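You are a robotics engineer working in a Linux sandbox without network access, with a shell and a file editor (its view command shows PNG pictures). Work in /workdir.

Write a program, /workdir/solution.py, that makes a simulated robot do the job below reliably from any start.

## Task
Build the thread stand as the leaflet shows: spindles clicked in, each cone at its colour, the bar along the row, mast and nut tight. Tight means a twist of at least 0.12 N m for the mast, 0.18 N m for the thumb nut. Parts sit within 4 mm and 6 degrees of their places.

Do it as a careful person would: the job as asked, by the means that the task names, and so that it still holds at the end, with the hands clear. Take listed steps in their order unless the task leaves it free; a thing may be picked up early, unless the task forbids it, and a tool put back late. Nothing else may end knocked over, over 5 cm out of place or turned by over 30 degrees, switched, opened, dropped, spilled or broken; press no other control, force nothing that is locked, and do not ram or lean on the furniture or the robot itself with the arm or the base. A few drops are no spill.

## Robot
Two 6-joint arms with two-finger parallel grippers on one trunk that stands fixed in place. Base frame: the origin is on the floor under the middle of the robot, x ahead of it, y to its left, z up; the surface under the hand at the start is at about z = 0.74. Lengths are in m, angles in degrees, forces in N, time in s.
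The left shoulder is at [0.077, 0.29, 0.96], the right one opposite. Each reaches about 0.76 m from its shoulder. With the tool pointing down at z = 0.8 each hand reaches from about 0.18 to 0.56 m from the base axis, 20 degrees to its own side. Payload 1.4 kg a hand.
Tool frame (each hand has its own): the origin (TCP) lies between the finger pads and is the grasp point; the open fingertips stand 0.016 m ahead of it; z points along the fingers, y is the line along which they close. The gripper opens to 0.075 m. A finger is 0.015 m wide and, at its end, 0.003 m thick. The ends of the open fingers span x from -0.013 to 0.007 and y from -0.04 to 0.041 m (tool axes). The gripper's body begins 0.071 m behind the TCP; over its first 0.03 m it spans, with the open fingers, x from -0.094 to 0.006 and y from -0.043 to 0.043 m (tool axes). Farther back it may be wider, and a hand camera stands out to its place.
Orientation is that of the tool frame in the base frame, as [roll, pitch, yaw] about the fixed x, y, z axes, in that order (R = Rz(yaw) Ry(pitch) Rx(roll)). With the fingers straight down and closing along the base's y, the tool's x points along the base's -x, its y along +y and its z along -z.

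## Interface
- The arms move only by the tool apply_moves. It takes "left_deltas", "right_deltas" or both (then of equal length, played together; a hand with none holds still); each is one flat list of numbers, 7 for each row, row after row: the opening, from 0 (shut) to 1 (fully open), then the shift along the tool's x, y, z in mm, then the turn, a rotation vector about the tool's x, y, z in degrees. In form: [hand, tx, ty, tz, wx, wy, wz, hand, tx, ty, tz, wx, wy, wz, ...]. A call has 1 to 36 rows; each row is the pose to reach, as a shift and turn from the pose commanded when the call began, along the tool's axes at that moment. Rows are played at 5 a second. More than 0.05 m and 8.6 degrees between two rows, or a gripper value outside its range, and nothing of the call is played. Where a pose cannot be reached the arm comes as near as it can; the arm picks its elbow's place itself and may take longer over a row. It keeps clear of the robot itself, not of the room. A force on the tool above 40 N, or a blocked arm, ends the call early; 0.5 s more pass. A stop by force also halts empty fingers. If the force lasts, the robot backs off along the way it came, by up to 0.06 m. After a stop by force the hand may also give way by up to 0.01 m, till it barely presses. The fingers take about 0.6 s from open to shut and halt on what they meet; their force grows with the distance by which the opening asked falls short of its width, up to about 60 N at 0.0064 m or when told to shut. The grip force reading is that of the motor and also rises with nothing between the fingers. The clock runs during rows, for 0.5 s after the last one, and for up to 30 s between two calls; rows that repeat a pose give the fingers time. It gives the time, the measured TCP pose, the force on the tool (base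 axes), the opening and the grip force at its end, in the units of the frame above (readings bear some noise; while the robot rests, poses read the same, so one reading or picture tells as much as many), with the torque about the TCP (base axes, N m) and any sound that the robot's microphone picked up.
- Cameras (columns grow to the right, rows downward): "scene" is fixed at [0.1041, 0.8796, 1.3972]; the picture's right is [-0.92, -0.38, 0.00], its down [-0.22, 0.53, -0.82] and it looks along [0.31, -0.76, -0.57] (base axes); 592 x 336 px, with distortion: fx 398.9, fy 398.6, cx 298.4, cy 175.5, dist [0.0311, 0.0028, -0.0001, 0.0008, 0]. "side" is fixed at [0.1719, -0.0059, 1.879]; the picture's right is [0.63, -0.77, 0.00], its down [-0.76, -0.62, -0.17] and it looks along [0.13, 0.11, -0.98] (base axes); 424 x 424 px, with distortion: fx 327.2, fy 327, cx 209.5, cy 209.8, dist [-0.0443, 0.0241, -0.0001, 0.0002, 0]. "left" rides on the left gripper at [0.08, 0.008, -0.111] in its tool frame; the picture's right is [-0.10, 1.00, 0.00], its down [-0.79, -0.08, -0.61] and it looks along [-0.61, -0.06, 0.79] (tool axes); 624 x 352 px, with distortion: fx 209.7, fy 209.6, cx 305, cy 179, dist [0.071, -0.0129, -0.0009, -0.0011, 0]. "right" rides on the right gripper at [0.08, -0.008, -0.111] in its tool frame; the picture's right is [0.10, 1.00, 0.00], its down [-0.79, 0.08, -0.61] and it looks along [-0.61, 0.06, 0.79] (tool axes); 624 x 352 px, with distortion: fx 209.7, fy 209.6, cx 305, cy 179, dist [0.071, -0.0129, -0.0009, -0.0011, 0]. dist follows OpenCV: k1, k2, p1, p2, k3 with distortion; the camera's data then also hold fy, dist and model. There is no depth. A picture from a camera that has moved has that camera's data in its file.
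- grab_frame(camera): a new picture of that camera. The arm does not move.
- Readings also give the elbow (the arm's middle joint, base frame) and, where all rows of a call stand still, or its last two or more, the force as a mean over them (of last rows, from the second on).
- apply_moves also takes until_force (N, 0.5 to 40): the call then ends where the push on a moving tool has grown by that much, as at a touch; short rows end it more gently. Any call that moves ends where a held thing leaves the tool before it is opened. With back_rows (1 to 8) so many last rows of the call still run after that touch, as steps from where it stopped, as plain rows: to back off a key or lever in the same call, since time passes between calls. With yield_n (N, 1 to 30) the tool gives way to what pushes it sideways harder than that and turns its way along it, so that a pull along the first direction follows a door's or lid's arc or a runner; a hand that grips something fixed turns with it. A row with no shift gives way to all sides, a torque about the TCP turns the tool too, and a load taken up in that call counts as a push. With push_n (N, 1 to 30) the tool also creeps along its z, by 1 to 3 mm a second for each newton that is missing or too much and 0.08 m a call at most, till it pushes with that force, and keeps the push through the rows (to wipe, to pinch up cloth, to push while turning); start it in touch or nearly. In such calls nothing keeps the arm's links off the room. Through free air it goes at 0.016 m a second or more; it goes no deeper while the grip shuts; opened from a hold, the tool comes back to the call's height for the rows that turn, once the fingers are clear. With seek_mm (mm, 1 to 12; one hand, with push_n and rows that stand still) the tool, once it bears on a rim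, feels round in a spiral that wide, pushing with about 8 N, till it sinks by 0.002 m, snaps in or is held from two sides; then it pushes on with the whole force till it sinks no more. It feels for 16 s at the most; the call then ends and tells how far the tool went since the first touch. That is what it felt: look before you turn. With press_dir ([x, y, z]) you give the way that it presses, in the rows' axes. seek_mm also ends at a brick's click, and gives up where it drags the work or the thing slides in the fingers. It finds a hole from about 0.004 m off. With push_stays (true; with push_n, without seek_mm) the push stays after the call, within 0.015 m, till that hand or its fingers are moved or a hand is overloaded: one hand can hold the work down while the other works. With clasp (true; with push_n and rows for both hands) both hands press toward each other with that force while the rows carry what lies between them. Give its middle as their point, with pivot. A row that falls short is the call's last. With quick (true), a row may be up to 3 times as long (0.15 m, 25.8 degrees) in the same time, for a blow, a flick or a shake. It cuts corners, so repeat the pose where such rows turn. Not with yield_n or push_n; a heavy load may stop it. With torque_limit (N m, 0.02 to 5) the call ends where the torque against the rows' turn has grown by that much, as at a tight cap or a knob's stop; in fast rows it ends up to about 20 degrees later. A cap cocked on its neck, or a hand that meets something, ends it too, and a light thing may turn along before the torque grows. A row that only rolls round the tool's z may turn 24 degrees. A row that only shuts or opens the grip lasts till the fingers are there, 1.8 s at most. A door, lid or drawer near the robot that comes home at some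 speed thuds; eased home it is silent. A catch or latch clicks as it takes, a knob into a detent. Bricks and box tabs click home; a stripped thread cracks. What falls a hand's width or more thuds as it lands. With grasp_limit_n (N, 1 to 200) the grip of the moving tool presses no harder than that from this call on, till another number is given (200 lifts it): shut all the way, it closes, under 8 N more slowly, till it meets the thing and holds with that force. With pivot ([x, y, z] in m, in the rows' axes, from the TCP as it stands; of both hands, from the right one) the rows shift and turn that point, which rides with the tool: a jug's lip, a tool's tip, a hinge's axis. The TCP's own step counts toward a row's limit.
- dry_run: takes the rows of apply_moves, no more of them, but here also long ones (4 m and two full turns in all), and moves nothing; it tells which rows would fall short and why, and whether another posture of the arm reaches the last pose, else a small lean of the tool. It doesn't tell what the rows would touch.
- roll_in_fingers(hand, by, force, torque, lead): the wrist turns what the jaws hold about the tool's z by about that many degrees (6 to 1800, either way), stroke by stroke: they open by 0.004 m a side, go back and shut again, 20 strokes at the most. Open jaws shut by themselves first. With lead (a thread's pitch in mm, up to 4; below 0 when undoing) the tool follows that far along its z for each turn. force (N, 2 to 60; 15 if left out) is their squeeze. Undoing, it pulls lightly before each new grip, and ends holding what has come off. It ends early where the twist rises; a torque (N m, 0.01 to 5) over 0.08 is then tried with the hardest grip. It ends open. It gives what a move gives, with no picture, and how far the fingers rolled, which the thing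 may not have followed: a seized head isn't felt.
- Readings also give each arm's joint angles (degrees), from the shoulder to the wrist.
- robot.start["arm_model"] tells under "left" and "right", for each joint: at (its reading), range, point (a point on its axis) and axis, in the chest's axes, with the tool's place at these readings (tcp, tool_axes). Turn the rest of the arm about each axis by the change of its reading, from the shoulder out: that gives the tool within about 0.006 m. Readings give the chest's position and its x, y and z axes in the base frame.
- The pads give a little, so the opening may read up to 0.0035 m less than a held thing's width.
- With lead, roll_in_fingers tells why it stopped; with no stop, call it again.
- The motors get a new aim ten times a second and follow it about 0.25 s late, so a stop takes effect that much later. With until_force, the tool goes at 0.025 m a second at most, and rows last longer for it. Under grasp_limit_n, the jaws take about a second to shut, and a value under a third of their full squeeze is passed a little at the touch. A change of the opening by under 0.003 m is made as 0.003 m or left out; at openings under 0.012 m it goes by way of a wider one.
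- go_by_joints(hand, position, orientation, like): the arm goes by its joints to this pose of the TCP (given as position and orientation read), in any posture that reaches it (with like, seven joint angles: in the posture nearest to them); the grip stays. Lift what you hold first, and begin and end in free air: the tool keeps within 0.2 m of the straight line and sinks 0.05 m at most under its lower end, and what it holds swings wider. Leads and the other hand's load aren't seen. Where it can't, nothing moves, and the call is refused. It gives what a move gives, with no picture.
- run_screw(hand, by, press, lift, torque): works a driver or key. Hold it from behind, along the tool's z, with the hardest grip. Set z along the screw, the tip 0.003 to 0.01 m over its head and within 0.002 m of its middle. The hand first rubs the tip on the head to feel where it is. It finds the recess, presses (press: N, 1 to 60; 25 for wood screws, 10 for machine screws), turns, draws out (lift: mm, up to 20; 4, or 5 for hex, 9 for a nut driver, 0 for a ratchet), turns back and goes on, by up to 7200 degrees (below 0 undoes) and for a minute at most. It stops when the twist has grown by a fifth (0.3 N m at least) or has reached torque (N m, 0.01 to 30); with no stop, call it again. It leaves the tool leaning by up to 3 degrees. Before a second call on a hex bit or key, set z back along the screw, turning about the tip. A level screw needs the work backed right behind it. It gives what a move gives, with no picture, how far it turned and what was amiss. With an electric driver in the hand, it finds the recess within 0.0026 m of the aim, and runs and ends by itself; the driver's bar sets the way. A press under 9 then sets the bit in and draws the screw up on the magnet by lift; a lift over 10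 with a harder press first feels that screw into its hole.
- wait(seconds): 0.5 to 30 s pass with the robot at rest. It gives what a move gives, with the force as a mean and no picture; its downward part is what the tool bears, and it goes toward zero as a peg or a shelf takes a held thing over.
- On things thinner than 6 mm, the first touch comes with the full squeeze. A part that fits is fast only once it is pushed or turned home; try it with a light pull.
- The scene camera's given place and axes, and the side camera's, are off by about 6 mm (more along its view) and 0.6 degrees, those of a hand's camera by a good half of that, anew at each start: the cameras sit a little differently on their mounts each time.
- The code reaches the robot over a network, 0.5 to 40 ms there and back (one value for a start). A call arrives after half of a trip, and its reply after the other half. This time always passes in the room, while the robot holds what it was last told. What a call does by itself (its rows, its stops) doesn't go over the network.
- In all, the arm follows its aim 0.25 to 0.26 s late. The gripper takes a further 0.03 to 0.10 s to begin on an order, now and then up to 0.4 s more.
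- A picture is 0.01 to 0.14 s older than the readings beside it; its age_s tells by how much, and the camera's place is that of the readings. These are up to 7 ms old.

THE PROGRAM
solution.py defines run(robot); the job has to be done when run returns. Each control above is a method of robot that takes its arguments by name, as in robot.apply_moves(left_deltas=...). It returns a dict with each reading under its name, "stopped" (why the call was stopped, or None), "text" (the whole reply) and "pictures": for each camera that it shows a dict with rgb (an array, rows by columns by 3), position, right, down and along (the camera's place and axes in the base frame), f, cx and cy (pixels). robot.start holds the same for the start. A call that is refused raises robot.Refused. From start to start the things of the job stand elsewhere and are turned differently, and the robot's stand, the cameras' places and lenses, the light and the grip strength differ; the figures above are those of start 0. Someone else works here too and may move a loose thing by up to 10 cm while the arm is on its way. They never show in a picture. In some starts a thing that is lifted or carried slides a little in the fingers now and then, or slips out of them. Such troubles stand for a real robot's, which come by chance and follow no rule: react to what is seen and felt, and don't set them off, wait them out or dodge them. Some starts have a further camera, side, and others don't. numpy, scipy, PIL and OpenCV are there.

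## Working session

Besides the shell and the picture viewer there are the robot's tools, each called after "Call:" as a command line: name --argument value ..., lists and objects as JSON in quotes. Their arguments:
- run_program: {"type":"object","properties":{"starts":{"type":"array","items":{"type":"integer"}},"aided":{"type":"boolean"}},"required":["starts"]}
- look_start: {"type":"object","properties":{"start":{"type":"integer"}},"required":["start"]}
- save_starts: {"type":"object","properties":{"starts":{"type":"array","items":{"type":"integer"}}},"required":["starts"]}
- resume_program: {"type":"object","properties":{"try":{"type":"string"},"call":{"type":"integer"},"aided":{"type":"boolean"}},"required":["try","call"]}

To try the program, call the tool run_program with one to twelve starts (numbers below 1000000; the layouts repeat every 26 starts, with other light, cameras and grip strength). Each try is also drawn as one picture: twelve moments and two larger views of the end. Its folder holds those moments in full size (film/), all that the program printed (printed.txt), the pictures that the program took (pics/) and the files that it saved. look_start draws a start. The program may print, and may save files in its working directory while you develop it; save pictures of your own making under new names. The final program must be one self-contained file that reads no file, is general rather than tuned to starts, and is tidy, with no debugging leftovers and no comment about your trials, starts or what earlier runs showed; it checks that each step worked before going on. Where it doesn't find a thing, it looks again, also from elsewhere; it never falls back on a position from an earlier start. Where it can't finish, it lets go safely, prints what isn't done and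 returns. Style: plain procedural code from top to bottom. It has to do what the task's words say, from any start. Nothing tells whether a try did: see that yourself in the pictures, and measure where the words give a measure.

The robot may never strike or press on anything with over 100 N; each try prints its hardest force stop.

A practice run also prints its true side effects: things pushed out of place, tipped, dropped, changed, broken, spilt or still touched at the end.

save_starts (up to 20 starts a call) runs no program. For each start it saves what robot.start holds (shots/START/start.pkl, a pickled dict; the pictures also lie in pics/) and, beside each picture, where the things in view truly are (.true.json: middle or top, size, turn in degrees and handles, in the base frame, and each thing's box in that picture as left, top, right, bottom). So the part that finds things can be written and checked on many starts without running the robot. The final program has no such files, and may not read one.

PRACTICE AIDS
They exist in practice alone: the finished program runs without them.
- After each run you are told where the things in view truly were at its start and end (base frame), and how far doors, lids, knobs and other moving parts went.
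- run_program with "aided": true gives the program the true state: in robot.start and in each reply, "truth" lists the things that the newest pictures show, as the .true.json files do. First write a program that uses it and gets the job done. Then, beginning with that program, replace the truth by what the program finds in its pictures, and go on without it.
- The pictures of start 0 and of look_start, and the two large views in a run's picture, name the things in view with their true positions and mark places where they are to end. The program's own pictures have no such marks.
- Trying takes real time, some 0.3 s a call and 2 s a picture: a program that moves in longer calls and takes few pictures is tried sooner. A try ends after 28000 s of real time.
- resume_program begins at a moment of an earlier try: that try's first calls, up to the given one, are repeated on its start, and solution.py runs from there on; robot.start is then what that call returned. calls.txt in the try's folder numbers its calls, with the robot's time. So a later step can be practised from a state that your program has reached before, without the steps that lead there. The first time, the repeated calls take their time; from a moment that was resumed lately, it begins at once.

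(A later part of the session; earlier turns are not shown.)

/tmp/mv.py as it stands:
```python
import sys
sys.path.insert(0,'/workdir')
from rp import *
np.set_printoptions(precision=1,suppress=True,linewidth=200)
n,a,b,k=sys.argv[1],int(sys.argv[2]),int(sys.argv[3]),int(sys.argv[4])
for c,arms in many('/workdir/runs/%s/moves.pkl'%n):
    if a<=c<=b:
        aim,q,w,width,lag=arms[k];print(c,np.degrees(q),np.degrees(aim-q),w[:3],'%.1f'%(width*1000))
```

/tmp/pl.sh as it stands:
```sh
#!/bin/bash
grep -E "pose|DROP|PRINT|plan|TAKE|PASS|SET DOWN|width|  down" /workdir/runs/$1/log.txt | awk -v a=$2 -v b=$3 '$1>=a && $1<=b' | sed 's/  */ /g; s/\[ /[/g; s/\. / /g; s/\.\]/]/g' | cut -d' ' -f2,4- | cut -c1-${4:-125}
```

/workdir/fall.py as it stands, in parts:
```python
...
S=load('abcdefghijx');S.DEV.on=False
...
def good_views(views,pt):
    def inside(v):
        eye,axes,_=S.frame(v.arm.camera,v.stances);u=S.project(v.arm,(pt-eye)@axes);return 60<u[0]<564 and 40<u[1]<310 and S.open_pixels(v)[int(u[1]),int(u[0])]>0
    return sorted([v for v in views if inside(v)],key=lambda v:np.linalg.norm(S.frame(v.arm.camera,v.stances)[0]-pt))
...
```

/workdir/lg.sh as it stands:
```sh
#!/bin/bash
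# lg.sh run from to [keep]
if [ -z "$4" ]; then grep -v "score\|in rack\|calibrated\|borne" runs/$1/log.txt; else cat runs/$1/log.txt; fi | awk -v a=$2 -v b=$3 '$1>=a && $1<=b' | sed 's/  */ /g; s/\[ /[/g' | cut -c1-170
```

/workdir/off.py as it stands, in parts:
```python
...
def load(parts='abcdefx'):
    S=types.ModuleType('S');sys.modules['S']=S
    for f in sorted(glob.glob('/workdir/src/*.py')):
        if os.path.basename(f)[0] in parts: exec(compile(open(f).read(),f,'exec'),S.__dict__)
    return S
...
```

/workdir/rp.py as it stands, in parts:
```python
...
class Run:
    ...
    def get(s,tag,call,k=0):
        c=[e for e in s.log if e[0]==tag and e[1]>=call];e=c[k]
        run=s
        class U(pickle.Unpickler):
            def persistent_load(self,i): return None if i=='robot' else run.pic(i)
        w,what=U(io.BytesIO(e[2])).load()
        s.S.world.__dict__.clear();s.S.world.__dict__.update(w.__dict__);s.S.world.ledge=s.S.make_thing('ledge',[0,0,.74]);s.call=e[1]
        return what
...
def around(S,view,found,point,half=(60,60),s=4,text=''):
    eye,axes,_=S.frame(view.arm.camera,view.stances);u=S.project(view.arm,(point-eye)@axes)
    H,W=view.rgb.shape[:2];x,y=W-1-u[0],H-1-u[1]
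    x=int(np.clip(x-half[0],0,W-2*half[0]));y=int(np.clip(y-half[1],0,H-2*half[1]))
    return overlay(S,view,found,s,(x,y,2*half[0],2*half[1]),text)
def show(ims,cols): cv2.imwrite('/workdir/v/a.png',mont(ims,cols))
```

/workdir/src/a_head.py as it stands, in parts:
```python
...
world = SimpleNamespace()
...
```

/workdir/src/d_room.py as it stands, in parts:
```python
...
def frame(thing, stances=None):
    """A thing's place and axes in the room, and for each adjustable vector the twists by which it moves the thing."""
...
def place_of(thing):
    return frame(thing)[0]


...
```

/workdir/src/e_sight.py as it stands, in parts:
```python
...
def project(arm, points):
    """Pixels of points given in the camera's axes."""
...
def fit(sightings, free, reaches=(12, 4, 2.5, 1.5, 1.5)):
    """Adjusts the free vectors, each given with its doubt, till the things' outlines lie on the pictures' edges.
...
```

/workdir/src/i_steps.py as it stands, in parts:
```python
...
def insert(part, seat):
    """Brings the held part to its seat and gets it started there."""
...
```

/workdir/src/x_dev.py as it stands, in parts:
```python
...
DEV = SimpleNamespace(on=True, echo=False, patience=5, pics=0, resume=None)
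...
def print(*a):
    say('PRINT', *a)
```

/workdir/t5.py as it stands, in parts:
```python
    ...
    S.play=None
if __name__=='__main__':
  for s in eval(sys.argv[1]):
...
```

```bash
cd /workdir; cat > /tmp/sl.py <<'E'
import glob,re,collections
takes=collections.Counter()
for f in sorted(glob.glob('runs/0[3-5]*_start*/log.txt')):
    last=None;prev=''
    for l in open(f):
        if ' TAKE ' in l or ' PASS ' in l:
            last=l.split();
            if ' TAKE ' in l: takes[last[3]]+=1
        if '!!' in l and 'left the tool' in l and last:
            w=l.split()
            if 'stroke' in prev or 'TIGHTEN' in prev: continue
            print(f[5:-8],' '.join(last[3:10]),'take@',last[0],'slip@',w[0],re.search(r'row \d+',l).group(0),'| prev:',' '.join(prev.split()[2:5]))
        if 'borne' not in l: prev=l
print(takes)
E
python3 /tmp/sl.py; grep -n "1097\|1098\|1099" runs/052_start17/calls.txt | cut -c1-200
```

```text
043_start1 adapter None left pitch 20 lean 0 take@ 618 slip@ 628 row 6 | prev: ASSEMBLE adapter -0.14
046_start1 cone orange left pitch 40 lean 0 take@ 734 slip@ 742 row 12 | prev: at 0 [-1.12
046_start1 nut None right pitch 40 lean 0 take@ 943 slip@ 1034 row 27 | prev: PRINT setback: the
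046_start13 nut None right pitch 30 lean 0 take@ 996 slip@ 1427 row 17 | prev: at 0 [
046_start15 dish None left pitch 40 lean 0 take@ 469 slip@ 483 row 18 | prev: at 0 [-1.06
046_start15 cone orange left pitch 40 lean 0 take@ 943 slip@ 955 row 11 | prev: at 0 [-0.24
046_start15 bar None right pitch 35 lean 0 take@ 1123 slip@ 1136 row 6 | prev: ASSEMBLE bar 0.0
046_start19 spindle None left pitch 30 lean 0 take@ 342 slip@ 356 row 20 | prev: ASSEMBLE spindle -0.14
046_start2 adapter None left pitch 40 lean 0 take@ 654 slip@ 833 row 3 | prev: way [ -1.94
046_start21 cone orange left pitch 5 lean 0 take@ 940 slip@ 950 row 10 | prev: ASSEMBLE cone -0.056
048_start45 cone teal left sense 0 at 75 take@ 864 slip@ 882 row 12 | prev: ASSEMBLE cone 0.056
048_start50 cone orange left sense 0 at 75 take@ 886 slip@ 894 row 14 | prev: at 0 [0.2
050_start0 spindle None right sense 1 at 75 take@ 331 slip@ 357 row 7 | prev: SET DOWN spindle
050_start7 mast None right sense 0 at 190 take@ 63 slip@ 77 row 13 | prev: at 0 [
052_start17 cone purple left tilt 0 at 75 take@ 1091 slip@ 1099 row 16 | prev: at 0 [-1.44
052_start19 cone orange left tilt 92 at 62 take@ 841 slip@ 850 row 13 | prev: down [-0.88 0.28
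052_start23 adapter None left tilt 94 at 17 take@ 657 slip@ 684 row 16 | prev: ASSEMBLE adapter -0.056
052_start24 mast cost 0.8 pitch 35 at 190 take@ 146 slip@ 169 row 14 | prev: ASSEMBLE mast 0.0
Counter({'spindle': 172, 'dish': 128, 'adapter': 120, 'cone': 102, 'mast': 73, 'bar': 35, 'nut': 29})
559:559 1099.2 s apply_moves
560:560 1099.2 s grab_frame
1097:1097 2316.7 s grab_frame
1098:1098 2319.0 s apply_moves
1099:1099 2322.9 s apply_moves
```

```bash
cd /workdir; export OMP_NUM_THREADS=1; python3 /tmp/mv.py 052_start17 1096 1102 0 | cut -c1-5,75-;  python3 /tmp/mv.py 052_start19 847 853 0 | cut -c1-5,75-; python3 /tmp/mv.py 048_start50 892 897 0 | cut -c1-5,75-; grep -l "force=15" runs/*/solution.py | head -2; grep -n "cone" runs/0[0-2]*/solution.py | grep -i "force\|grasp_limit" | cut -c1-220 | head -5; cat runs/052_start17/printed.txt | tail -3
```

```text
1096  [-0.1  0.9 -0.1] 74.6
1098  [ 0.  -0.8 -0.7] 51.3
1099  -0.2] [-0.1  1.   0.2] 37.0
1100  [0.3 0.1 0.1] 24.9
1101  [-0.6 -0.5 -0.6] 70.4
1102   3.7] [-0.8 -1.  -1.4] 70.4
848 [[ 0.8 -0.4 -0.4] 70.2
849 [[ 0.8 -0.4 -0.3] 55.4
850 [-3.7] [ 0.2  0.6 -0.3] 34.8
851 [[ 0.2 -0.8  0.4] 23.2
852 [[ 1.  -0.5 -0.3] 71.0
853 [58.9] [-0.2  0.3  1.3] 71.0
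893 [[-0.2 -0.2  0.2] 53.1
894 [-0.3] [-0.1 -1.  -1.3] 33.4
895 [[-0.7 -0.3  1.2] 18.4
896 [[ 0.5  0.1 -0.1] 70.4
897 [75.8] [-0.1 -0.6 -1.7] 70.4
runs/038_start12/solution.py
runs/039_start12/solution.py
runs/025_start1/solution.py:309:    grip(L,0,12,grasp_limit_n=15);say(L,p,Rt,'shut');snap('left','cone shut')
runs/026_start1/solution.py:309:    snap('left','cone seated');grip(L,0.07,8,grasp_limit_n=200);line(L,S+0.14*UP-Rp@off,Rp,step=0.008);print(tr(snap('left','cone off'),'purple'),tr(snap('right','off'),'purple'))
```

```bash
cd /workdir; for a in "13 276 584" "14 281 380" "18 331 388" "21 271 350" "22 293 554"; do set -- $a; echo "== $1"; /tmp/pl.sh 052_start$1 $2 $3 100 | grep -v "pose mast"; done
```

```text
== 13
276 DROP spindle row 7 17 [448.29 80.91 821.04]
278 PRINT setback: dev drop
332 pose spindle [452 67 753] 0.31 -> [447 70 758] [152 92] borne 0.60 24(152,92) 24(-27,92) 24(152,
332 pose spindle [460 3 784] 0.16 -> [457 11 780] [-86 64] borne 0.24 -19(-86,64) -20(99,116) -21(94
332 pose spindle [465 97 810] 0.14 -> [462 95 803] [-121 162] borne 0.26 -16(-121,162) -17(-119,161)
344 pose spindle [447 70 758] 23.92 -> [448 71 758] [152 92] borne 0.71 40(152,92) 39(152,92) 36(151
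344 plan rescue spindle 29 of 199 ['7.4', '7.4', '7.4']
344 TAKE spindle None left tilt -92 at 32 pitch 10 lean -0 draw 0 yaw 332
356 down [-0.22 -0.19 1.91] [0.1 -0.1 0.1]
360 PASS spindle cost 1.3 pitch 20 at 69 yaw 315 [18.24 -4.85 94.28 44.66 67.32 88.82]
365 PRINT setback: the spindle is not where it was
414 PASS spindle cost 3.0 pitch 5 at 69 yaw 255 [15.54 -6.48 107.96 50.28 72.78 95.33]
431 PRINT setback: the spindle cannot be brought to its seat in this hold
431 SET DOWN spindle [240 50 740] [0 0 1] yaw 53
436 down [-0.1 0.92 0.99] [-0.3 2 3.6 -0.03 0.04 0.03]
438 plan spindle [240 50 740] -0.14 cost 1.1
438 TAKE spindle None left tilt 0 at 69 pitch 25 lean 0 draw 0 yaw -94
584 PRINT setback: the spindle cannot be lined up
== 14
281 DROP spindle row 7 14 [446.86 -135.59 810.28]
283 PRINT setback: dev drop
346 pose spindle [644 -267 776] 0.27 -> [648 -270 774] [162 56] borne 0.29 -9(162,56) -12(163,47) -1
346 pose spindle [465 -157 804] 0.24 -> [459 -151 792] [-56 28] borne 0.26 -9(-56,28) -11(-55,27) -1
346 pose spindle [498 -104 783] 0.24 -> [496 -116 775] [74 50] borne 0.32 -7(74,50) -8(72,45) -9(73,
357 pose spindle [496 -116 775] -7.17 -> [495 -123 774] [72 50] borne 0.19 -24(72,50) -25(71,46) -28
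367 pose spindle [648 -270 774] -8.69 -> [644 -266 779] [163 56] borne 0.15 -30(163,56) -30(163,56) 
379 pose spindle [459 -151 792] -9.19 -> [455 -148 785] [-62 28] borne 0.27 -8(-62,28) -12(-59,27) -
379 PRINT setback: no spindle can be taken
== 18
331 DROP spindle row 7 16 [510.07 -43.97 826.87]
333 PRINT setback: dev drop
376 pose spindle [634 41 777] 0.24 -> [641 37 774] [146 51] borne 0.26 -14(146,51) -14(146,51) -14(1
376 pose spindle [525 7 744] 0.19 -> [523 -12 745] [86 92] borne 0.60 14(86,92) 13(-90,92) 13(87,92)
376 pose spindle [500 -19 791] 0.14 -> [505 -29 781] [-69 125] borne 0.34 -6(-69,125) -7(-69,126) -8
387 pose spindle [523 -12 745] 13.93 -> [522 -2 745] [-95 92] borne 0.81 8(-95,92) 8(-95,92) 8(-95,9
387 plan rescue spindle 1 of 2999 ['inf']
387 PRINT setback: no spindle can be taken
== 21
271 DROP spindle row 4 17 [510.22 187.06 824.33]
273 PRINT setback: dev drop
321 pose spindle [479 193 808] 0.21 -> [475 191 798] [-35 21] borne 0.33 -8(-35,21) -9(140,161) -9(-
321 pose spindle [531 118 805] 0.19 -> [529 114 806] [-120 17] borne 0.35 -4(-120,17) -5(-121,17) -6
321 pose spindle [478 273 774] 0.16 -> [473 293 760] [-90 73] borne 0.42 1(-90,73) -1(-89,72) -1(-90
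333 pose spindle [473 293 760] 1.11 -> [466 280 760] [-89 72] borne 0.16 -20(-89,72) -21(-88,73) -21
345 pose spindle [529 114 806] -4.13 -> [528 120 789] [-117 16] borne 0.25 -15(-117,16) -16(-114,15)
349 pose spindle [475 191 798] -7.99 -> [471 195 788] [-35 21] borne 0.18 -20(-35,21) -20(-36,20) -2
349 PRINT setback: no spindle can be taken
== 22
293 DROP spindle row 9 22 [435.82 -208.72 849.71]
295 PRINT setback: dev drop
352 pose spindle [394 -161 774] 0.22 -> [401 -161 770] [-172 61] borne 0.40 -0(-172,61) -2(-170,61) 
352 pose spindle [491 -255 810] 0.21 -> [492 -251 798] [92 167] borne 0.28 -9(92,167) -10(92,167) -1
352 pose spindle [468 -128 761] 0.19 -> [465 -128 756] [-106 76] borne 0.46 6(-106,76) 4(75,104) 1(7
362 pose spindle [465 -128 756] 6.10 -> [466 -113 755] [-108 77] borne 0.40 -0(-108,77) -2(-109,77) 
373 pose spindle [401 -161 770] -0.01 -> [398 -159 770] [-173 62] borne 0.33 -8(-173,62) -15(-172,62
386 pose spindle [492 -251 798] -9.08 -> [492 -246 789] [-95 13] borne 0.25 -10(-95,13) -10(-98,12) 
386 PRINT setback: no spindle can be taken
437 pose spindle [466 -131 762] 0.24 -> [467 -122 756] [-111 78] borne 0.41 2(-111,78) 1(-110,77) 1(
437 pose spindle [394 -161 774] 0.23 -> [398 -163 774] [-169 61] borne 0.37 -3(-169,61) -5(-171,61) 
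437 pose spindle [624 -157 744] 0.22 -> [626 -160 745] [-123 92] borne 0.46 5(-123,92) 0(-122,92) 0(
443 pose spindle [626 -160 745] 4.64 -> [622 -170 745] [56 92] borne 0.66 17(56,92) 14(55,92) 14(54,
443 plan rescue spindle 1 of 2999 ['inf']
443 PRINT setback: no spindle can be taken
517 pose spindle [635 -149 747] 0.28 -> [635 -151 745] [63 92] borne 0.53 14(63,92) 12(62,92) 10(60,
517 pose spindle [468 -130 759] 0.23 -> [469 -122 756] [-107 76] borne 0.50 10(-107,76) 9(-108,77) 7
517 pose spindle [576 -250 743] 0.15 -> [581 -239 745] [-126 92] borne 0.61 16(-126,92) 15(55,92) 13
528 pose spindle [581 -239 745] 15.70 -> [588 -228 745] [-125 92] borne 0.69 20(-125,92) 18(55,92) 1
528 plan rescue spindle 41 of 1599 ['12.6', '14.8', '16.6']
528 TAKE spindle None right tilt 92 at 76 pitch -30 lean -0 draw -1 yaw -125
551 down [4.13 -1.25 11.72] [-2.4 0 3.7]
552 width 0.0
553 PRINT setback: the fingers did not close on the spindle
```

```bash
cd /workdir; export OMP_NUM_THREADS=1; cat > /tmp/see.py <<'E'
import sys
sys.path.insert(0,'/workdir')
from fall import *
def crop(v,pt,half=(110,75),s=2,text=''):
    eye,axes,_=S.frame(v.arm.camera,v.stances);u=S.project(v.arm,(pt-eye)@axes)
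    H,W=v.rgb.shape[:2];x,y=W-1-u[0],H-1-u[1]
    x=int(np.clip(x-half[0],0,W-2*half[0]));y=int(np.clip(y-half[1],0,H-2*half[1]))
    im=cv2.resize(v.rgb[::-1,::-1,::-1][y:y+2*half[1],x:x+2*half[0]],None,fx=s,fy=s,interpolation=cv2.INTER_CUBIC).copy()
    cv2.putText(im,text,(4,14),0,0.5,(0,0,255),1);return im
if __name__=='__main__':
  ims=[]
  for a in sys.argv[2:]:
    n,c,x,y=a.split(',');R=Run(n if '_' in n else '052_start'+n,S);views,_=R.get('missing',int(c));pt=np.array([float(x),float(y),750])/1000
    vs=good_views(views,pt)
    for v in vs[:int(sys.argv[1])]: ims.append(crop(v,pt,text=a))
  show(ims,3)
E
python3 /tmp/see.py 3 14,330,460,-150 18,360,523,-5 21,300,525,156 22,340,450,-170
```

```text
(no output)
```

View /workdir/v/a.png

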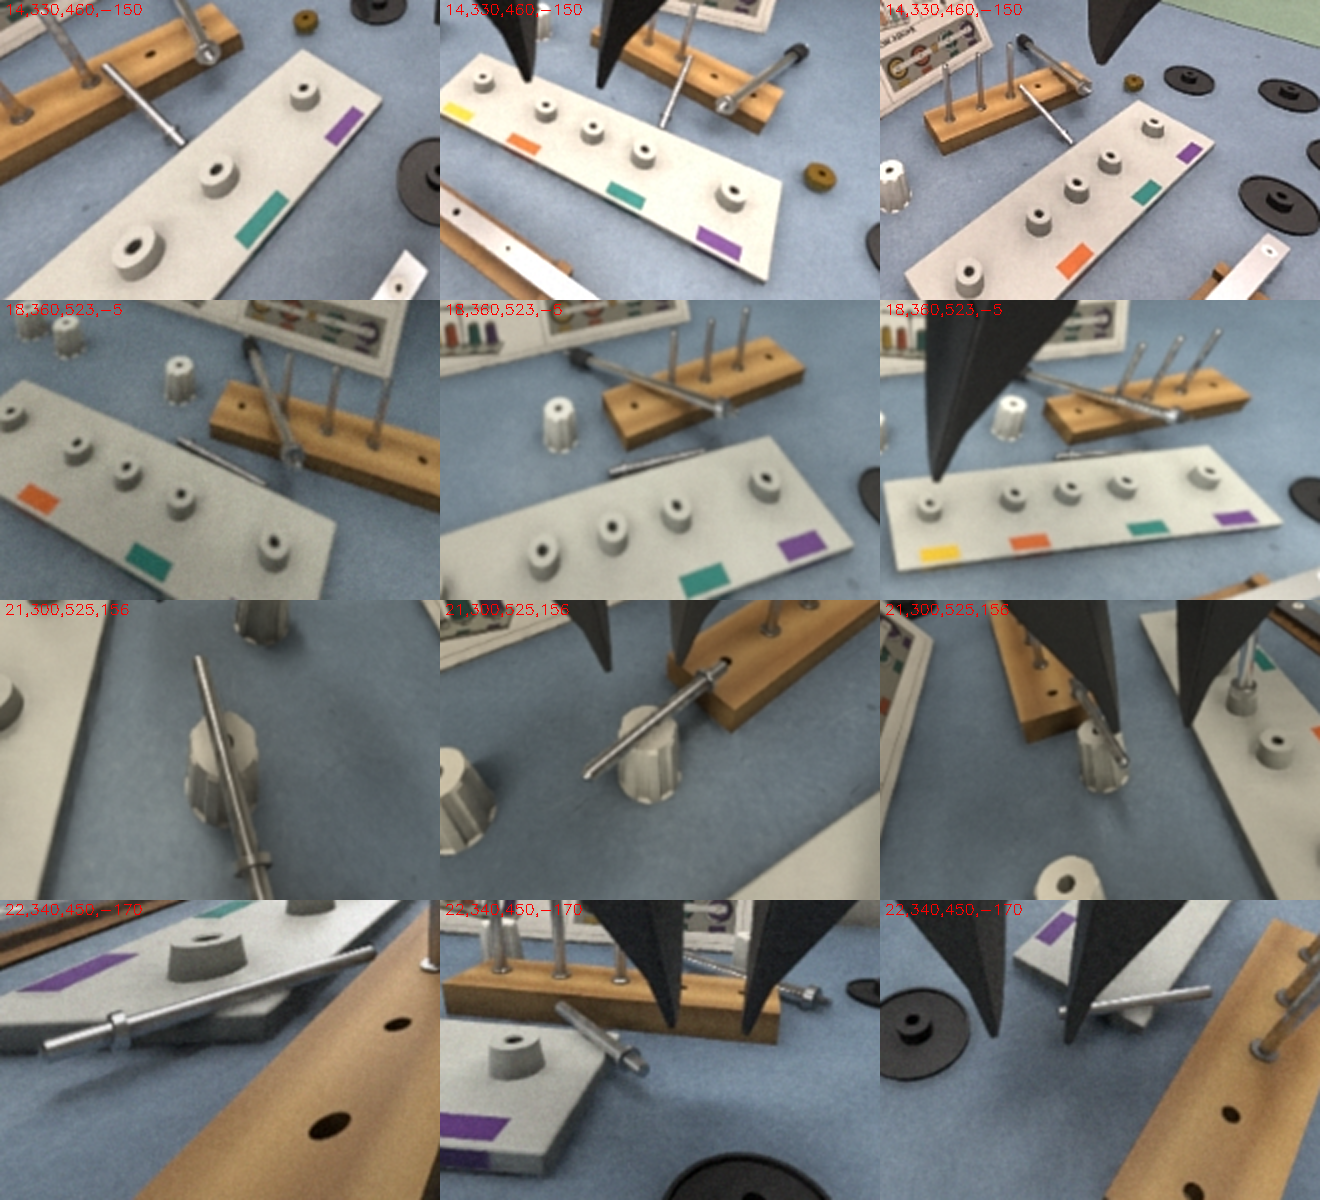

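```bash
cd /workdir; export OMP_NUM_THREADS=1; sed -n 1,264p src/e_sight.py
```

```text
# ---------------------------------------------------------------- pictures, and fitting outlines to them

PLAY = np.array([0.15, 0.05, 0.05, 0.08, 0.2, 0.2]) * DEG
FINGER_EDGE = np.array([(-37.4, 1.3, -20), (-7.1, -0.1, 14.2), (4.6, 0.3, 16.2), (5.7, 2.6, 15.7), (5.8, 7.5, -11.8),
                        (5.9, 17, -35)]) * MM

# How red, green and blue step up from outside an edge to inside it; all zero where either way is possible.
STEPS = {'any': (0, 0, 0), 'dark': (-0.35, -0.35, -0.3), 'bright': (0.3, 0.3, 0.4), 'plate': (1, 0, -0.3),
         'wood': (1, 0, -0.8), 'brass': (0.6, 0.4, -1), 'yellow': (0.5, 0.5, -1), 'orange': (1, -0.5, -0.5),
         'teal': (-1, 0.5, 0.5), 'purple': (0.5, -1.2, 0.7)}
LABEL_STEPS = [(0.2, 0.2, -1), (0.5, -0.2, -0.8), (-1, 0, 0), (0, -1, 0)]

# Flat rectangles: step, middle x and y, half length, half width, height.
RECTANGLES = {
    'base': [(STEPS['plate'], 0, 0, 179.2, 49.6, 13)] + [
        (step, x, -39.3, 17.85, 6.85, 13) for step, x in zip(LABEL_STEPS, (-140, -56, 56, 140))],
    'rack': [(STEPS['wood'], 0, 0, 115, 30, 22)],
    'bar': [(STEPS['bright'], 0, 0, 158, 9, 8)]}
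# Round bodies: step, radius and height below, radius and height above, which ends show, middle x and y.
ROUNDS = {
    'base': [('dark', 3.85, 28.5, 3.85, 28.5, 'both', x, 5.2) for x in (-140, -56, 0, 56, 140)],
    'bar': [('dark', 3.5, 8, 3.5, 8, 'both', 0, 0)] + [('dark', 2, 8.5, 2, 8.5, 'both', x, 0) for x in (-140, -56, 56, 140)],
    'spindle': [('any', 3.5, 18, 3.5, 96.5, 'top', 0, 0), ('any', 6.3, 15, 6.3, 15, 'both', 0, 0),
                ('any', 3.6, 0.3, 3.6, 10, 'foot', 0, 0)],
    'mast': [('dark', 10.5, 185, 10.5, 211, 'both', 0, 0), ('any', 5.5, 24, 5.5, 180, '', 0, 0),
             ('any', 3, 215, 3, 229.5, 'top', 0, 0), ('any', 9.8, 11, 9.8, 17.8, 'both', 0, 0),
             ('any', 3.5, 0.3, 3.5, 9.5, 'foot', 0, 0)],
    'dish': [('dark', 33, 0, 33, 4, 'both', 0, 0)],
    'adapter': [('any', 17.5, 0, 14.5, 42, 'both', 0, 0)] + [('dark', 4, z, 4, z, 'both', 0, 0) for z in (0, 42)],
    'cone': [('colour', 30.5, 8, 25, 103, 'both', 0, 0), ('dark', 12.3, 113, 12.3, 113, 'both', 0, 0)],
    'nut': [('brass', 12.2, 5, 12.2, 16, 'both', 0, 0), ('brass', 7, 0, 7, 4, 'foot', 0, 0)] + [
        ('dark', 2.8, z, 2.8, z, 'both', 0, 0) for z in (0, 16)]}


def mount_camera(arm):
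    picture = world.robot.start['pictures'][arm.name]
    p, R, _, _ = chain(arm, arm.q)
    left, _, right = np.linalg.svd(np.array([picture['right'], picture['down'], picture['along']]).T)
    arm.camera = make_thing('camera', R.T @ (picture['position'] - p), R.T @ left @ right, arm)
    arm.focal = np.array([picture['f'], picture.get('fy', picture['f'])])
    arm.centre = np.array([picture['cx'], picture['cy']])
    arm.dist = np.array(picture.get('dist', np.zeros(5)))
    arm.gain = np.ones(3) / 150


def stances_now():
    return {arm.name: arm.stance for arm in world.arms}


def look(arm):
    reply = world.robot.grab_frame(camera=arm.name)
    view = SimpleNamespace(arm=arm, rgb=reply['pictures'][arm.name]['rgb'], stances=stances_now())
    dev_look(view, reply)  # DEV
    return view


def image_of(view):
    """The picture with the light and the colour cast evened out."""
    return (view.rgb * view.arm.gain).astype(np.float32)


def project(arm, points):
    """Pixels of points given in the camera's axes."""
    x, y = np.moveaxis(points[..., :2] / np.maximum(points[..., 2:], 0.2 * np.linalg.norm(points, axis=-1, keepdims=True)), -1, 0)
    k1, k2, p1, p2, _ = arm.dist
    r2 = np.minimum(x * x + y * y, 3.5)
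    k = 1 + k1 * r2 + k2 * r2 * r2
    return np.stack([x * k + 2 * p1 * x * y + p2 * (r2 + 2 * x * x),
                     y * k + p1 * (r2 + 2 * y * y) + 2 * p2 * x * y], -1) * arm.focal + arm.centre


def sample(image, pixels):
    return cv2.remap(image, pixels.astype(np.float32), None, cv2.INTER_LINEAR, borderMode=cv2.BORDER_REPLICATE)


def edge_piece(points, inside, step, eye):
    """Resamples a polyline every few pixels: rows of point, direction, a point inside the shape, colour step, weight."""
    along = np.r_[0, np.cumsum(np.linalg.norm(np.diff(unit(points - eye), axis=0), axis=1))]
    count = int(np.clip(along[-1] / 0.016, 2, 36))
    at = (np.arange(count) + 0.5)[:, None] / count * along[-1] + [-1e-4, 1e-4]
    before, after = np.stack([np.interp(at.T, along, column) for column in points.T], -1)
    return np.hstack([(before + after) / 2, unit(after - before), np.tile([*inside, *step, 1 / (1 + 0.1 * count)], (count, 1))])


def outline(thing, eye):
    """The edges that a thing shows to an eye, both in the thing's own axes."""
    pieces = []
    if thing.kind.startswith('finger'):
        edge = FINGER_EDGE * [1, 1 if thing.kind == 'finger+' else -1, 1]
        pieces += [edge_piece(edge[i:i + 2], edge[[0, 2, 5]].mean(0), STEPS['dark'], eye) for i in range(5)]
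    for step, *size in RECTANGLES.get(thing.kind, []):
        x, y, length, width, z = np.array(size) * MM
        corners = [x, y, z] + np.array([[-1, -1, 0], [1, -1, 0], [1, 1, 0], [-1, 1, 0], [-1, -1, 0]]) * [length, width, 0]
        pieces += [edge_piece(np.linspace(a, b, 12), (x, y, z), step, eye) for a, b in zip(corners, corners[1:])]
    for step, r0, z0, r1, z1, ends, x, y in ROUNDS.get(thing.kind, []):
        step = STEPS[thing.colour if step == 'colour' else step]
        r0, z0, r1, z1, x, y = np.array([r0, z0, r1, z1, x, y]) * MM
        heading = np.arctan2(eye[1] - y, eye[0] - x)
        radius_at_eye = r0 + (r1 - r0) * (eye[2] - z0) / max(z1 - z0, MM)
        half = np.arccos(np.clip(radius_at_eye / np.hypot(eye[0] - x, eye[1] - y), -0.95, 0.95))
        near, far = heading + np.linspace(-half, half, 17), heading + np.linspace(half, 2 * np.pi - half, 17)
        foot, top = (np.c_[x + r * np.cos(a), y + r * np.sin(a), np.full(17, z)] for r, z, a in (
            (r0, z0, near if eye[2] > z0 else far), (r1, z1, far if eye[2] > z1 else near)))
        lines = [foot] * (ends in ('foot', 'both')) + [top] * (ends in ('top', 'both'))
        if z1 - z0 > 5 * MM:
            lines += [np.linspace([x + r0 * np.cos(a), y + r0 * np.sin(a), z0],
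                                  [x + r1 * np.cos(a), y + r1 * np.sin(a), z1], 12) for a in near[[0, -1]]]
        pieces += [edge_piece(line, (x, y, (z0 + z1) / 2), step, eye) for line in lines]
    return np.vstack(pieces)


def fingers_of(arm, width):
    return [make_thing(kind, [0, side * width / 2, 0], parent=arm) for kind, side in (('finger+', 1), ('finger-', -1))]


def screens(arm, stances):
    """All that may stand in the way of this arm's camera, with its pose at these stances."""
    things = [thing for thing in world.things if thing.kind not in ('zone', 'leaflet')]
    things += [world.ledge, make_thing('palm', np.zeros(3), parent=other_arm(arm))]
    for each in world.arms:
        things += fingers_of(each, stances[each.name].width)
    return [(thing, *frame(thing, stances)[:2]) for thing in things]


def hidden(points, eye, blockers, owner=None):
    """Which points cannot be seen from the eye; the thing that they belong to counts a little smaller."""
    covered = np.zeros(len(points), bool)
    stop = 1 - 6 * MM / np.linalg.norm(points - eye, axis=1)
    for thing, p, R in blockers:
        origin, rays = (eye - p) @ R, (points - eye) @ R
        margin = -0.8 * MM if thing is owner else 1.2 * MM
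        for shape in SOLIDS[thing.kind]:
            rate = rays @ shape.planes[:, :3].T + 1e-12
            crossing = (margin - shape.planes[:, 3] - shape.planes[:, :3] @ origin) / rate
            covered |= np.where(rate < 0, crossing, 0).max(1) < np.minimum(np.where(rate > 0, crossing, 1).min(1), stop)
    return covered


def visible_edges(view, thing, blockers):
    """A thing's edges in a picture: pixel, outward normal, colour step, and how twists shift them along the normal."""
    eye, axes, camera_levers = frame(view.arm.camera, view.stances)
    p, R, levers = frame(thing, view.stances)
    edges = outline(thing, (eye - p) @ R)
    points = edges[:, :3] @ R.T + p
    seen = (points - eye) @ axes
    pixels = project(view.arm, seen)
    ok = (pixels > 3).all(1) & (pixels < np.array(view.rgb.shape[1::-1]) - 4).all(1) & (seen[:, 2] > 0.03)
    if not thing.kind.startswith('finger'):
        ok[ok] = ~hidden(points[ok], eye, blockers, thing)
    edges, points, seen, pixels = edges[ok], points[ok], seen[ok], pixels[ok]
    slopes = (project(view.arm, seen[:, None] + 1e-5 * axes) - pixels[:, None]) / 1e-5
    normals = unit(np.einsum('nk,nkp->np', edges[:, 3:6] @ R.T, slopes))[:, ::-1] * [1, -1]
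    pull = np.einsum('nkp,np->nk', slopes, normals)
    outward = np.sign((pull * ((edges[:, :3] - edges[:, 6:9]) @ R.T)).sum(1))[:, None]
    pull = pull * outward
    return SimpleNamespace(view=view, thing=thing, pixels=pixels, normals=normals * outward, steps=edges[:, 9:12],
                           weights=edges[:, 12], plain=ok.sum() > min(30, len(ok) / 3), rows=np.c_[pull, np.cross(points, pull)],
                           levers=levers + [(vector, -twists) for vector, twists in camera_levers])


def contrast(change, steps):
    signed = np.einsum('nsc,nc->ns', change, steps)
    return np.where(steps.any(1)[:, None], signed, 0.6 * np.linalg.norm(change, axis=2))


def nearest_edges(image, edges, reach):
    """How far along its normal each edge truly lies, and how sure that is."""
    places = np.arange(-reach - 1.5, reach + 1.51, 0.5)
    line = edges.pixels[:, None] + edges.normals[:, None] * places[:, None]
    across = edges.normals[:, None, ::-1] * [0.8, -0.8]
    colours = (sample(image, line - across) + sample(image, line) + sample(image, line + across)) / 3
    strength = contrast((colours[:, :-4] + colours[:, 1:-3] - colours[:, 3:-1] - colours[:, 4:]) / 2, edges.steps)
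    middle = strength[:, 1:-1]
    peak = (middle >= strength[:, :-2]) & (middle > strength[:, 2:])
    best = np.argmax(peak * np.sqrt(np.clip(middle, 0, 0.4)) * (1 - 0.5 * (places[3:-3] / reach) ** 2), axis=1)
    row = np.arange(len(best))
    a, b, c = (strength[row, best + k] for k in range(3))
    offset = places[3:-3][best] + 0.25 * (c - a) / np.maximum(2 * b - a - c, 1e-6)
    sureness = peak[row, best] * np.clip((b - 0.02) / 0.06, 0, 1)
    return np.where(sureness > 0, offset, 0), sureness


def best_shift(image, group, reach):
    """The shift in the picture that lays these edges on the most contrast."""
    pixels, normals, steps = (np.vstack([getattr(edges, name) for edges in group]) for name in ('pixels', 'normals', 'steps'))
    stride, gap = (1, 1.2) if reach < 20 else (2, 2)
    shifts = np.mgrid[-reach:reach + 1:stride, -reach:reach + 1:stride].reshape(2, -1).T
    moved = pixels[:, None] + shifts
    change = sample(image, moved - gap * normals[:, None]) - sample(image, moved + gap * normals[:, None])
    score = np.sqrt(np.clip(contrast(change, steps) - 0.02, 0, 0.25)).sum(0)
    return shifts[np.argmax(score * (1 - 0.12 * (shifts ** 2).sum(1) / reach ** 2))]


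def root_of(thing):
    return root_of(thing.parent) if hasattr(thing.parent, 'kind') else thing


def fit(sightings, free, reaches=(12, 4, 2.5, 1.5, 1.5)):
    """Adjusts the free vectors, each given with its doubt, till the things' outlines lie on the pictures' edges.

    sightings are pairs of a view and the things to look for in it. A reach over 6 pixels shifts whole outlines.
    Returns the edges, each with how well the picture bears it out.
    """
    if len(reaches) > 3 or len(free) > 1: dev_snapshot('fit', sightings, free, reaches)  # DEV
    free = list({id(vector): (vector, doubt) for vector, doubt in free}.values())
    ends = np.cumsum([0] + [len(vector) for vector, _ in free])
    columns = {id(vector): slice(a, b) for (vector, _), a, b in zip(free, ends, ends[1:])}
    firmness = 1 / np.concatenate([np.broadcast_to(doubt, len(vector)) for vector, doubt in free]) ** 2
    images = [image_of(view) for view, _ in sightings]
    for reach in reaches:
        found = []
        for (view, things), image in zip(sightings, images):
            blockers = screens(view.arm, view.stances)
            seen = [edges for edges in (visible_edges(view, thing, blockers) for thing in things) if len(edges.pixels)]
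            shifts = {}
            for edges in seen:
                root = root_of(edges.thing)
                if reach <= 6:
                    edges.offset, edges.sureness = nearest_edges(image, edges, reach)
                    continue
                if id(root) not in shifts:
                    shifts[id(root)] = best_shift(image, [e for e in seen if root_of(e.thing) is root], reach)
                edges.offset, edges.sureness = edges.normals @ shifts[id(root)], np.full(len(edges.pixels), 0.03)
            found += seen
        if not found:
            return []
        for edges in found:
            edges.offset = edges.offset - edges.thing.bias[0]
            edges.slopes = np.zeros((len(edges.rows), ends[-1]))
            for vector, effect in [(v, edges.rows @ twists) for v, twists in edges.levers] + [(edges.thing.bias, 1.0)]:
                if id(vector) in columns:
                    edges.slopes[:, columns[id(vector)]] += effect
        slopes = np.vstack([edges.slopes for edges in found])
        offsets = np.concatenate([edges.offset for edges in found])
        sureness = np.concatenate([edges.sureness * edges.weights for edges in found])
        now = np.concatenate([vector for vector, _ in free])
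        change = np.zeros(len(now))
        for spread in np.array([2, 1, 0.5, 0.3, 0.3]) * reach:
            weighted = slopes.T * (sureness / 0.7 ** 2 / (1 + ((offsets - slopes @ change) / spread) ** 2))
            change = np.linalg.solve(weighted @ slopes + np.diag(firmness), weighted @ offsets - firmness * now)
        for vector, _ in free:
            vector += change[columns[id(vector)]]
    for edges in found:
        edges.borne = edges.sureness * (np.abs(edges.offset - edges.slopes @ change) < 0.8)
    return found


def support(found, thing, view=None):
    """The share of a thing's visible outline that the pictures bear out."""
    borne = [edges.borne for edges in found if edges.thing is thing and (view is None or edges.view is view)]
    return sum(b.sum() for b in borne) / (sum(len(b) for b in borne) + 6)


def merit(found):
    """How far the edges that are borne out outweigh those that are not."""
    return sum((edges.borne - 0.4) @ edges.weights for edges in found)


def best_support(found, thing, views):
    """The support for a thing in the best of these pictures; nan if it is hidden in all of them."""
    return max((support(found, thing, edges.view) for edges in found
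                if edges.thing is thing and edges.plain and any(edges.view is view for view in views)), default=np.nan)
```

```bash
cd /workdir; for a in "13 75 126" "14 75 137" "15 75 135" "16 75 125" "18 75 131" "19 70 117" "22 75 132"; do set -- $a; echo "== $1"; /tmp/pl.sh 052_start$1 $2 $3 75 | grep -v "PRINT"; done
```

```text
== 13
75 DROP mast row 7 13 [581.53 -175.66 796.59]
125 pose mast [512 -220 806] 0.14 -> [498 -189 795] [110 112] borne 0.07 -6
125 pose mast [585 -240 798] 0.13 -> [586 -243 800] [85 120] borne 0.17 -39
125 pose mast [422 -203 814] 0.10 -> [417 -190 808] [98 117] borne 0.14 -35
== 14
77 DROP mast row 8 19 [490.87 -131.45 798.42]
126 pose mast [613 -257 776] 0.14 -> [585 -241 782] [-18 108] borne 0.29 -1
126 pose mast [482 -62 806] 0.10 -> [502 -58 796] [18 116] borne 0.25 -24(1
126 pose mast [505 -232 795] 0.10 -> [510 -264 811] [99 115] borne 0.10 -50
136 pose mast [585 -241 782] -18.44 -> [603 -248 779] [-18 108] borne 0.32 
== 15
79 DROP mast row 11 31 [393.31 -25.5 832.17]
124 pose mast [388 29 762] 0.12 -> [386 62 760] [-89 89] borne 0.24 -22(-89
124 pose mast [548 -40 756] 0.11 -> [561 -47 750] [-80 90] borne 0.32 -11(-
124 pose mast [389 -120 803] 0.08 -> [379 -116 804] [-163 58] borne 0.17 -3
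134 pose mast [561 -47 750] -10.97 -> [565 -45 750] [-79 90] borne 0.27 -31
== 16
82 DROP mast row 8 29 [382.86 -175.37 831.76]
124 pose mast [381 -172 804] 0.24 -> [390 -154 800] [66 111] borne 0.21 -40
124 pose mast [394 -203 793] 0.15 -> [383 -228 811] [60 117] borne 0.20 -40
124 pose mast [298 -239 807] 0.08 -> [299 -238 808] [89 124] borne 0.09 -47
== 18
76 DROP mast row 12 23 [484.68 17.11 816.65]
120 pose mast [508 -65 785] 0.11 -> [507 -81 787] [84 100] borne 0.18 -36(8
120 pose mast [582 51 781] 0.06 -> [574 52 784] [169 71] borne 0.26 -18(169
120 pose mast [479 273 795] 0.07 -> [495 312 786] [-116 69] borne 0.06 -39(
130 pose mast [574 52 784] -17.95 -> [579 55 788] [-9 107] borne 0.19 -46(-
== 19
74 DROP mast row 9 34 [405.35 -109.34 797.73]
116 pose mast [391 -176 809] 0.11 -> [409 -164 804] [15 122] borne 0.10 -58
116 pose mast [303 -109 804] 0.09 -> [293 -117 815] [48 120] borne 0.08 -60
116 pose mast [400 -58 805] 0.07 -> [430 -85 792] [-43 116] borne 0.20 -26(
== 22
79 DROP mast row 4 35 [493.57 -214.02 845.26]
121 pose mast [554 -100 818] 0.14 -> [546 -102 828] [-1 136] borne 0.28 -23
121 pose mast [421 -208 794] 0.10 -> [429 -200 793] [53 116] borne 0.13 -61
121 pose mast [724 243 775] 0.04 -> [742 303 770] [73 102] borne 0.22 -17(7
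131 pose mast [546 -102 828] -23.32 -> [548 -100 828] [-1 135] borne 0.26 -
```

```bash
cd /workdir; export OMP_NUM_THREADS=1; cat > /tmp/see2.py <<'E'
import sys
sys.path.insert(0,'/workdir');sys.path.insert(0,'/tmp')
from see import *
ims=[]
for n in (13,14,15,16,18,19,22):
    R=Run('052_start%d'%n,S);views,_=R.get('missing',80);pt=np.r_[S.world.lost.place[:2],.75]
    vs=[v for v in good_views(views[:16],pt)]
    for v in vs[:2]: ims.append(crop(v,pt,(160,100),1,str(n)))
show(ims,4)
E
python3 /tmp/see2.py
```

```text
(no output)
```

View /workdir/v/a.png

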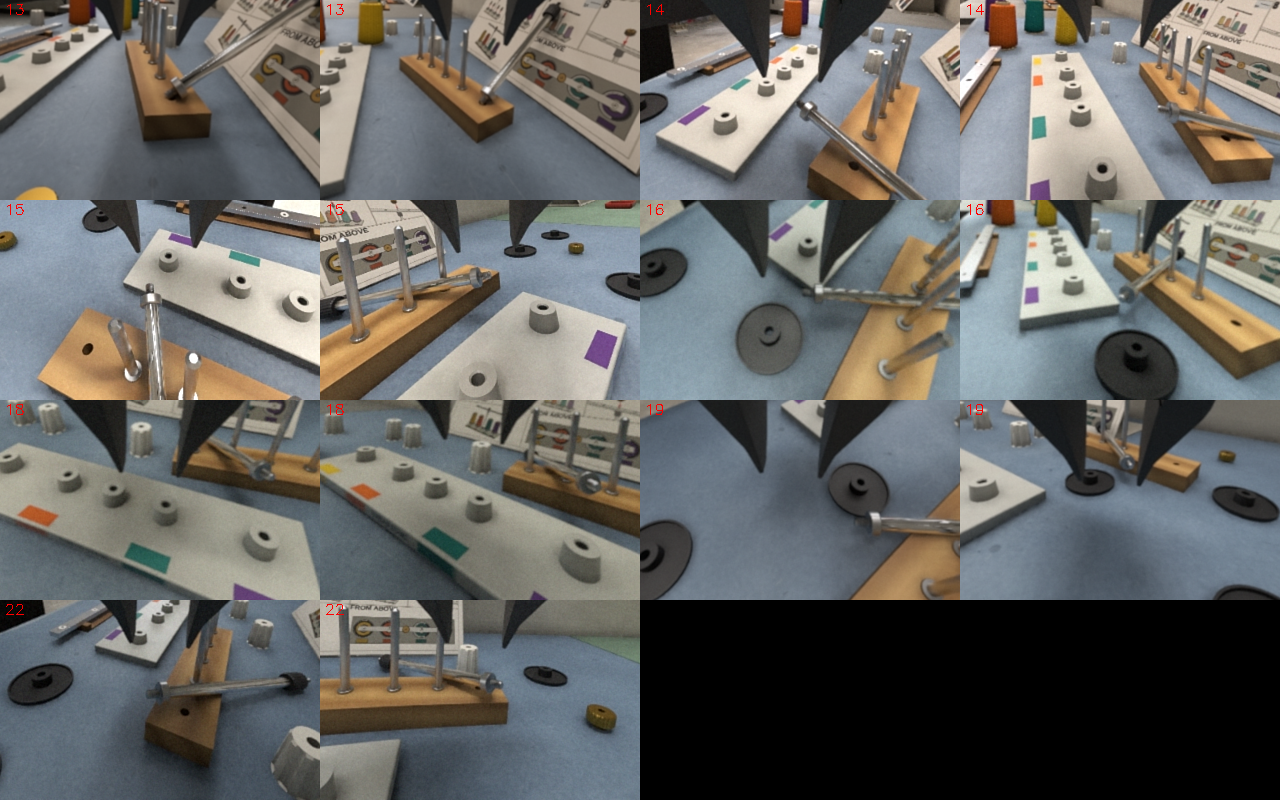

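```bash
cd /workdir; ./lg.sh 052_start13 360 366 1 | cut -c1-150 | grep -v pose; ./lg.sh 052_start13 438 584 | grep -v "dip \|stuck" | cut -c1-135 | head -48
```

```text
 360 1049.9 borne spindle 0.76
 360 1049.9 borne spindle 0.76
 360 1049.9 held 0.0066 [0.29 0.04 0.17] [-0.15 0.92 0. ]
 360 1049.9 PASS spindle cost 1.3 pitch 20 at 69 yaw 315 [18.24 -4.85 94.28 44.66 67.32 88.82]
 362 1056.8 borne spindle 0.63
 362 1056.8 POSE JUMPS 4 [0.33 0.04 0.2 ] [-0.07 0.68 0. ] [0.96 0.14 -0.93] [-0.47 9.28 0.12] [6.27 4.91 4.68 6.36 3.46 3.43 5.08 4.76 4.55 5.49 4.88
 362 1056.8 borne spindle 0.68
 362 1056.8 held 0.0066 [1.05 0.16 -0.87] [-0.45 8.63 0.11]
 365 1069.3 borne spindle 0.27
 365 1069.3 PRINT setback: the spindle is not where it was
 438 1274.1 plan spindle [240. 50. 740.] -0.14 cost 1.1
 438 1274.1 TAKE spindle None left tilt 0 at 69 pitch 25 lean 0 draw 0 yaw -94
 442 1291.2 at hover [1.04 1. 0.59]
 444 1294.0 at 30 [2.21 -0.51 0.41]
 448 1300.2 at 0 [-0.67 0.82 -0.69] [-3.14 0.7 1.05]
 451 1305.4 held 0.007 [-0.06 -0.14 -0.07] [-0.14 -0.65 -0. ]
 451 1305.4 ASSEMBLE spindle -0.14 yaw -29 cost 1.9
 453 1318.1 watcher [-62.5 -233.25 64.7 ] merit 5.7 125
 455 1318.1 way [0.61 -1.37 -40.25] miss 17.07 askew [-0.3 -0.88] hold [-0.75 -0.05 1.59] [-0.06 0.04 0. ]
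 458 1322.4 way [-0.87 -0.54 -3.73] miss 1.59 askew [-0.32 -0.18] hold [-0.63 0. -0.16] [0.04 -0.15 -0. ]
 461 1327.2 steered 3 [0.03 0.2 ] gap 4.0 [0. 0. 0.02 0. 0. 0. ]
 463 1327.2 way [-1.04 1.72 -5.95] miss 1.51 askew [0.22 -0.31] hold [-0.54 0. 1.6 ] [-0. -0.04 -0. ]
 475 1346.0 steered 11 [0.55 0.08] gap 6.6 [0. 0.03 0.02 0. 0.25 0.16]
 477 1346.0 way [-0.62 -0.37 -7.37] miss 3.21 askew [-0.69 -1.25] hold [-2.41 0.02 2.02] [0.02 1.72 -0. ]
 486 1360.2 steered 9 [0.09 0.19] gap 8.6 [0. 0.34 0.02 0. 0.16 0.15]
 488 1360.2 way [-0.39 0.33 -10.29] miss 4.36 askew [-0.22 -0.86] hold [-5.59 0.06 3.48] [0.02 1.85 -0.02]
 490 1363.6 steered 2 [0.1 0.23] gap 6.3 [0. 0.19 0.02 0.07 0.13 0.15]
 492 1363.6 way [-3.19 1.75 -3.94] miss 1.74 askew [0.44 0.62] hold [-6.94 0.12 1.47] [0.14 0.33 -0.05]
 500 1376.2 steered 8 [0.03 0.04] gap 4.2 [0. 0.24 -0. 0.07 0.12 0.18]
 502 1376.2 way [-1.4 1.13 -4.57] miss 0.55 askew [0.34 -0.2 ] hold [-6.65 0.11 1.99] [-0.03 0.82 -0.04]
 510 1389.3 DIPPED spindle [-0.3 0. ] [1.97 -0.7 1.08] [-0.7 0.6 7.3]
 513 1391.3 way [1.11 -0.29 -7. ] miss 4.50 askew [-0.37 -1.14] hold [-7.7 0.12 0.05] [0.06 1.49 -0.05]
 525 1410.2 steered 11 [1.63 0.06] gap 8.4 [0. 0.31 -0.04 0.07 -0.22 0.12]
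 527 1410.2 way [-1.72 0.99 -8.34] miss 1.99 askew [-0.2 -0.68] hold [-7.85 0.14 -0.02] [0.25 1.56 -0.07]
 536 1424.3 steered 9 [0.22 0.09] gap 4.0 [0. 0.28 0.01 -0.01 -0.06 0.11]
 538 1424.3 way [-2.42 0.55 -3.7 ] miss 0.89 askew [-0.51 -0.73] hold [-8.01 0.11 -0.22] [0.3 1.41 -0.06]
 545 1435.4 steered 7 [0.1 0.08] gap 4.2 [0. 0.27 -0.05 -0.01 -0.1 0.18]
 547 1435.4 way [2.25 -0.72 -3.95] miss 4.28 askew [-1.61 -3.2 ] hold [-8.65 0.19 -0.25] [0.43 4.01 -0.13]
 559 1454.3 steered 11 [0.23 0.3 ] gap 5.2 [0. 0.35 -0.07 -0.01 -0.03 -0. ]
 561 1454.3 way [0.99 0.5 -7.22] miss 4.22 askew [-1.06 -3.1 ] hold [-11.41 0.27 1.1 ] [0.02 4.57 -0.17]
 573 1473.2 steered 11 [0.44 0.15] gap 8.3 [0. 0.09 -0.01 -0.01 0.22 0.05]
 575 1473.2 way [0.4 -1.28 -6.64] miss 4.27 askew [-1.18 -2.45] hold [-16.45 0.54 -0.47] [0.1 4.95 -0.48]
 579 1479.7 steered 4 [0.13 0.22] gap 7.3 [0. 0.27 0.08 -0.01 0.22 0.05]
 581 1479.7 way [1.65 -1.03 -3.56] miss 3.69 askew [-0.45 -1.32] hold [-23.13 0.62 -3.62] [0.22 4.38 -0.77]
 584 1485.3 steered 3 [0.1 0.06] gap 4.5 [0. 0.23 0.1 -0.01 0.22 0.05]
 584 1485.3 PRINT setback: the spindle cannot be lined up
 584 1485.3 FAILED spindle
 584 1485.3 cpu 189.255106836
```

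```bash
cd /workdir; export OMP_NUM_THREADS=1; cat > /tmp/ov.py <<'E'
import sys
sys.path.insert(0,'/workdir')
from rp import *
S=load('abcdefghijx');S.DEV.on=False
R=Run(sys.argv[1],S);ims=[]
for c in sys.argv[3:]:
    sightings,free,reaches=R.get('fit',int(c))
    found=S.fit(sightings,free,reaches)
    part=sightings[-1][1][-1]
    for v,_ in sightings[-2:]:
        ims.append(around(S,v,[e for e in found if e.view is v],S.place_of(part)+S.frame(part)[1][:,2]*float(sys.argv[2])/1000,(55,55),3,'%s %s'%(R.call,v.arm.name)))
show(ims,4)
E
python3 /tmp/ov.py 052_start13 30 455 477 488 581
```

```text
(no output)
```

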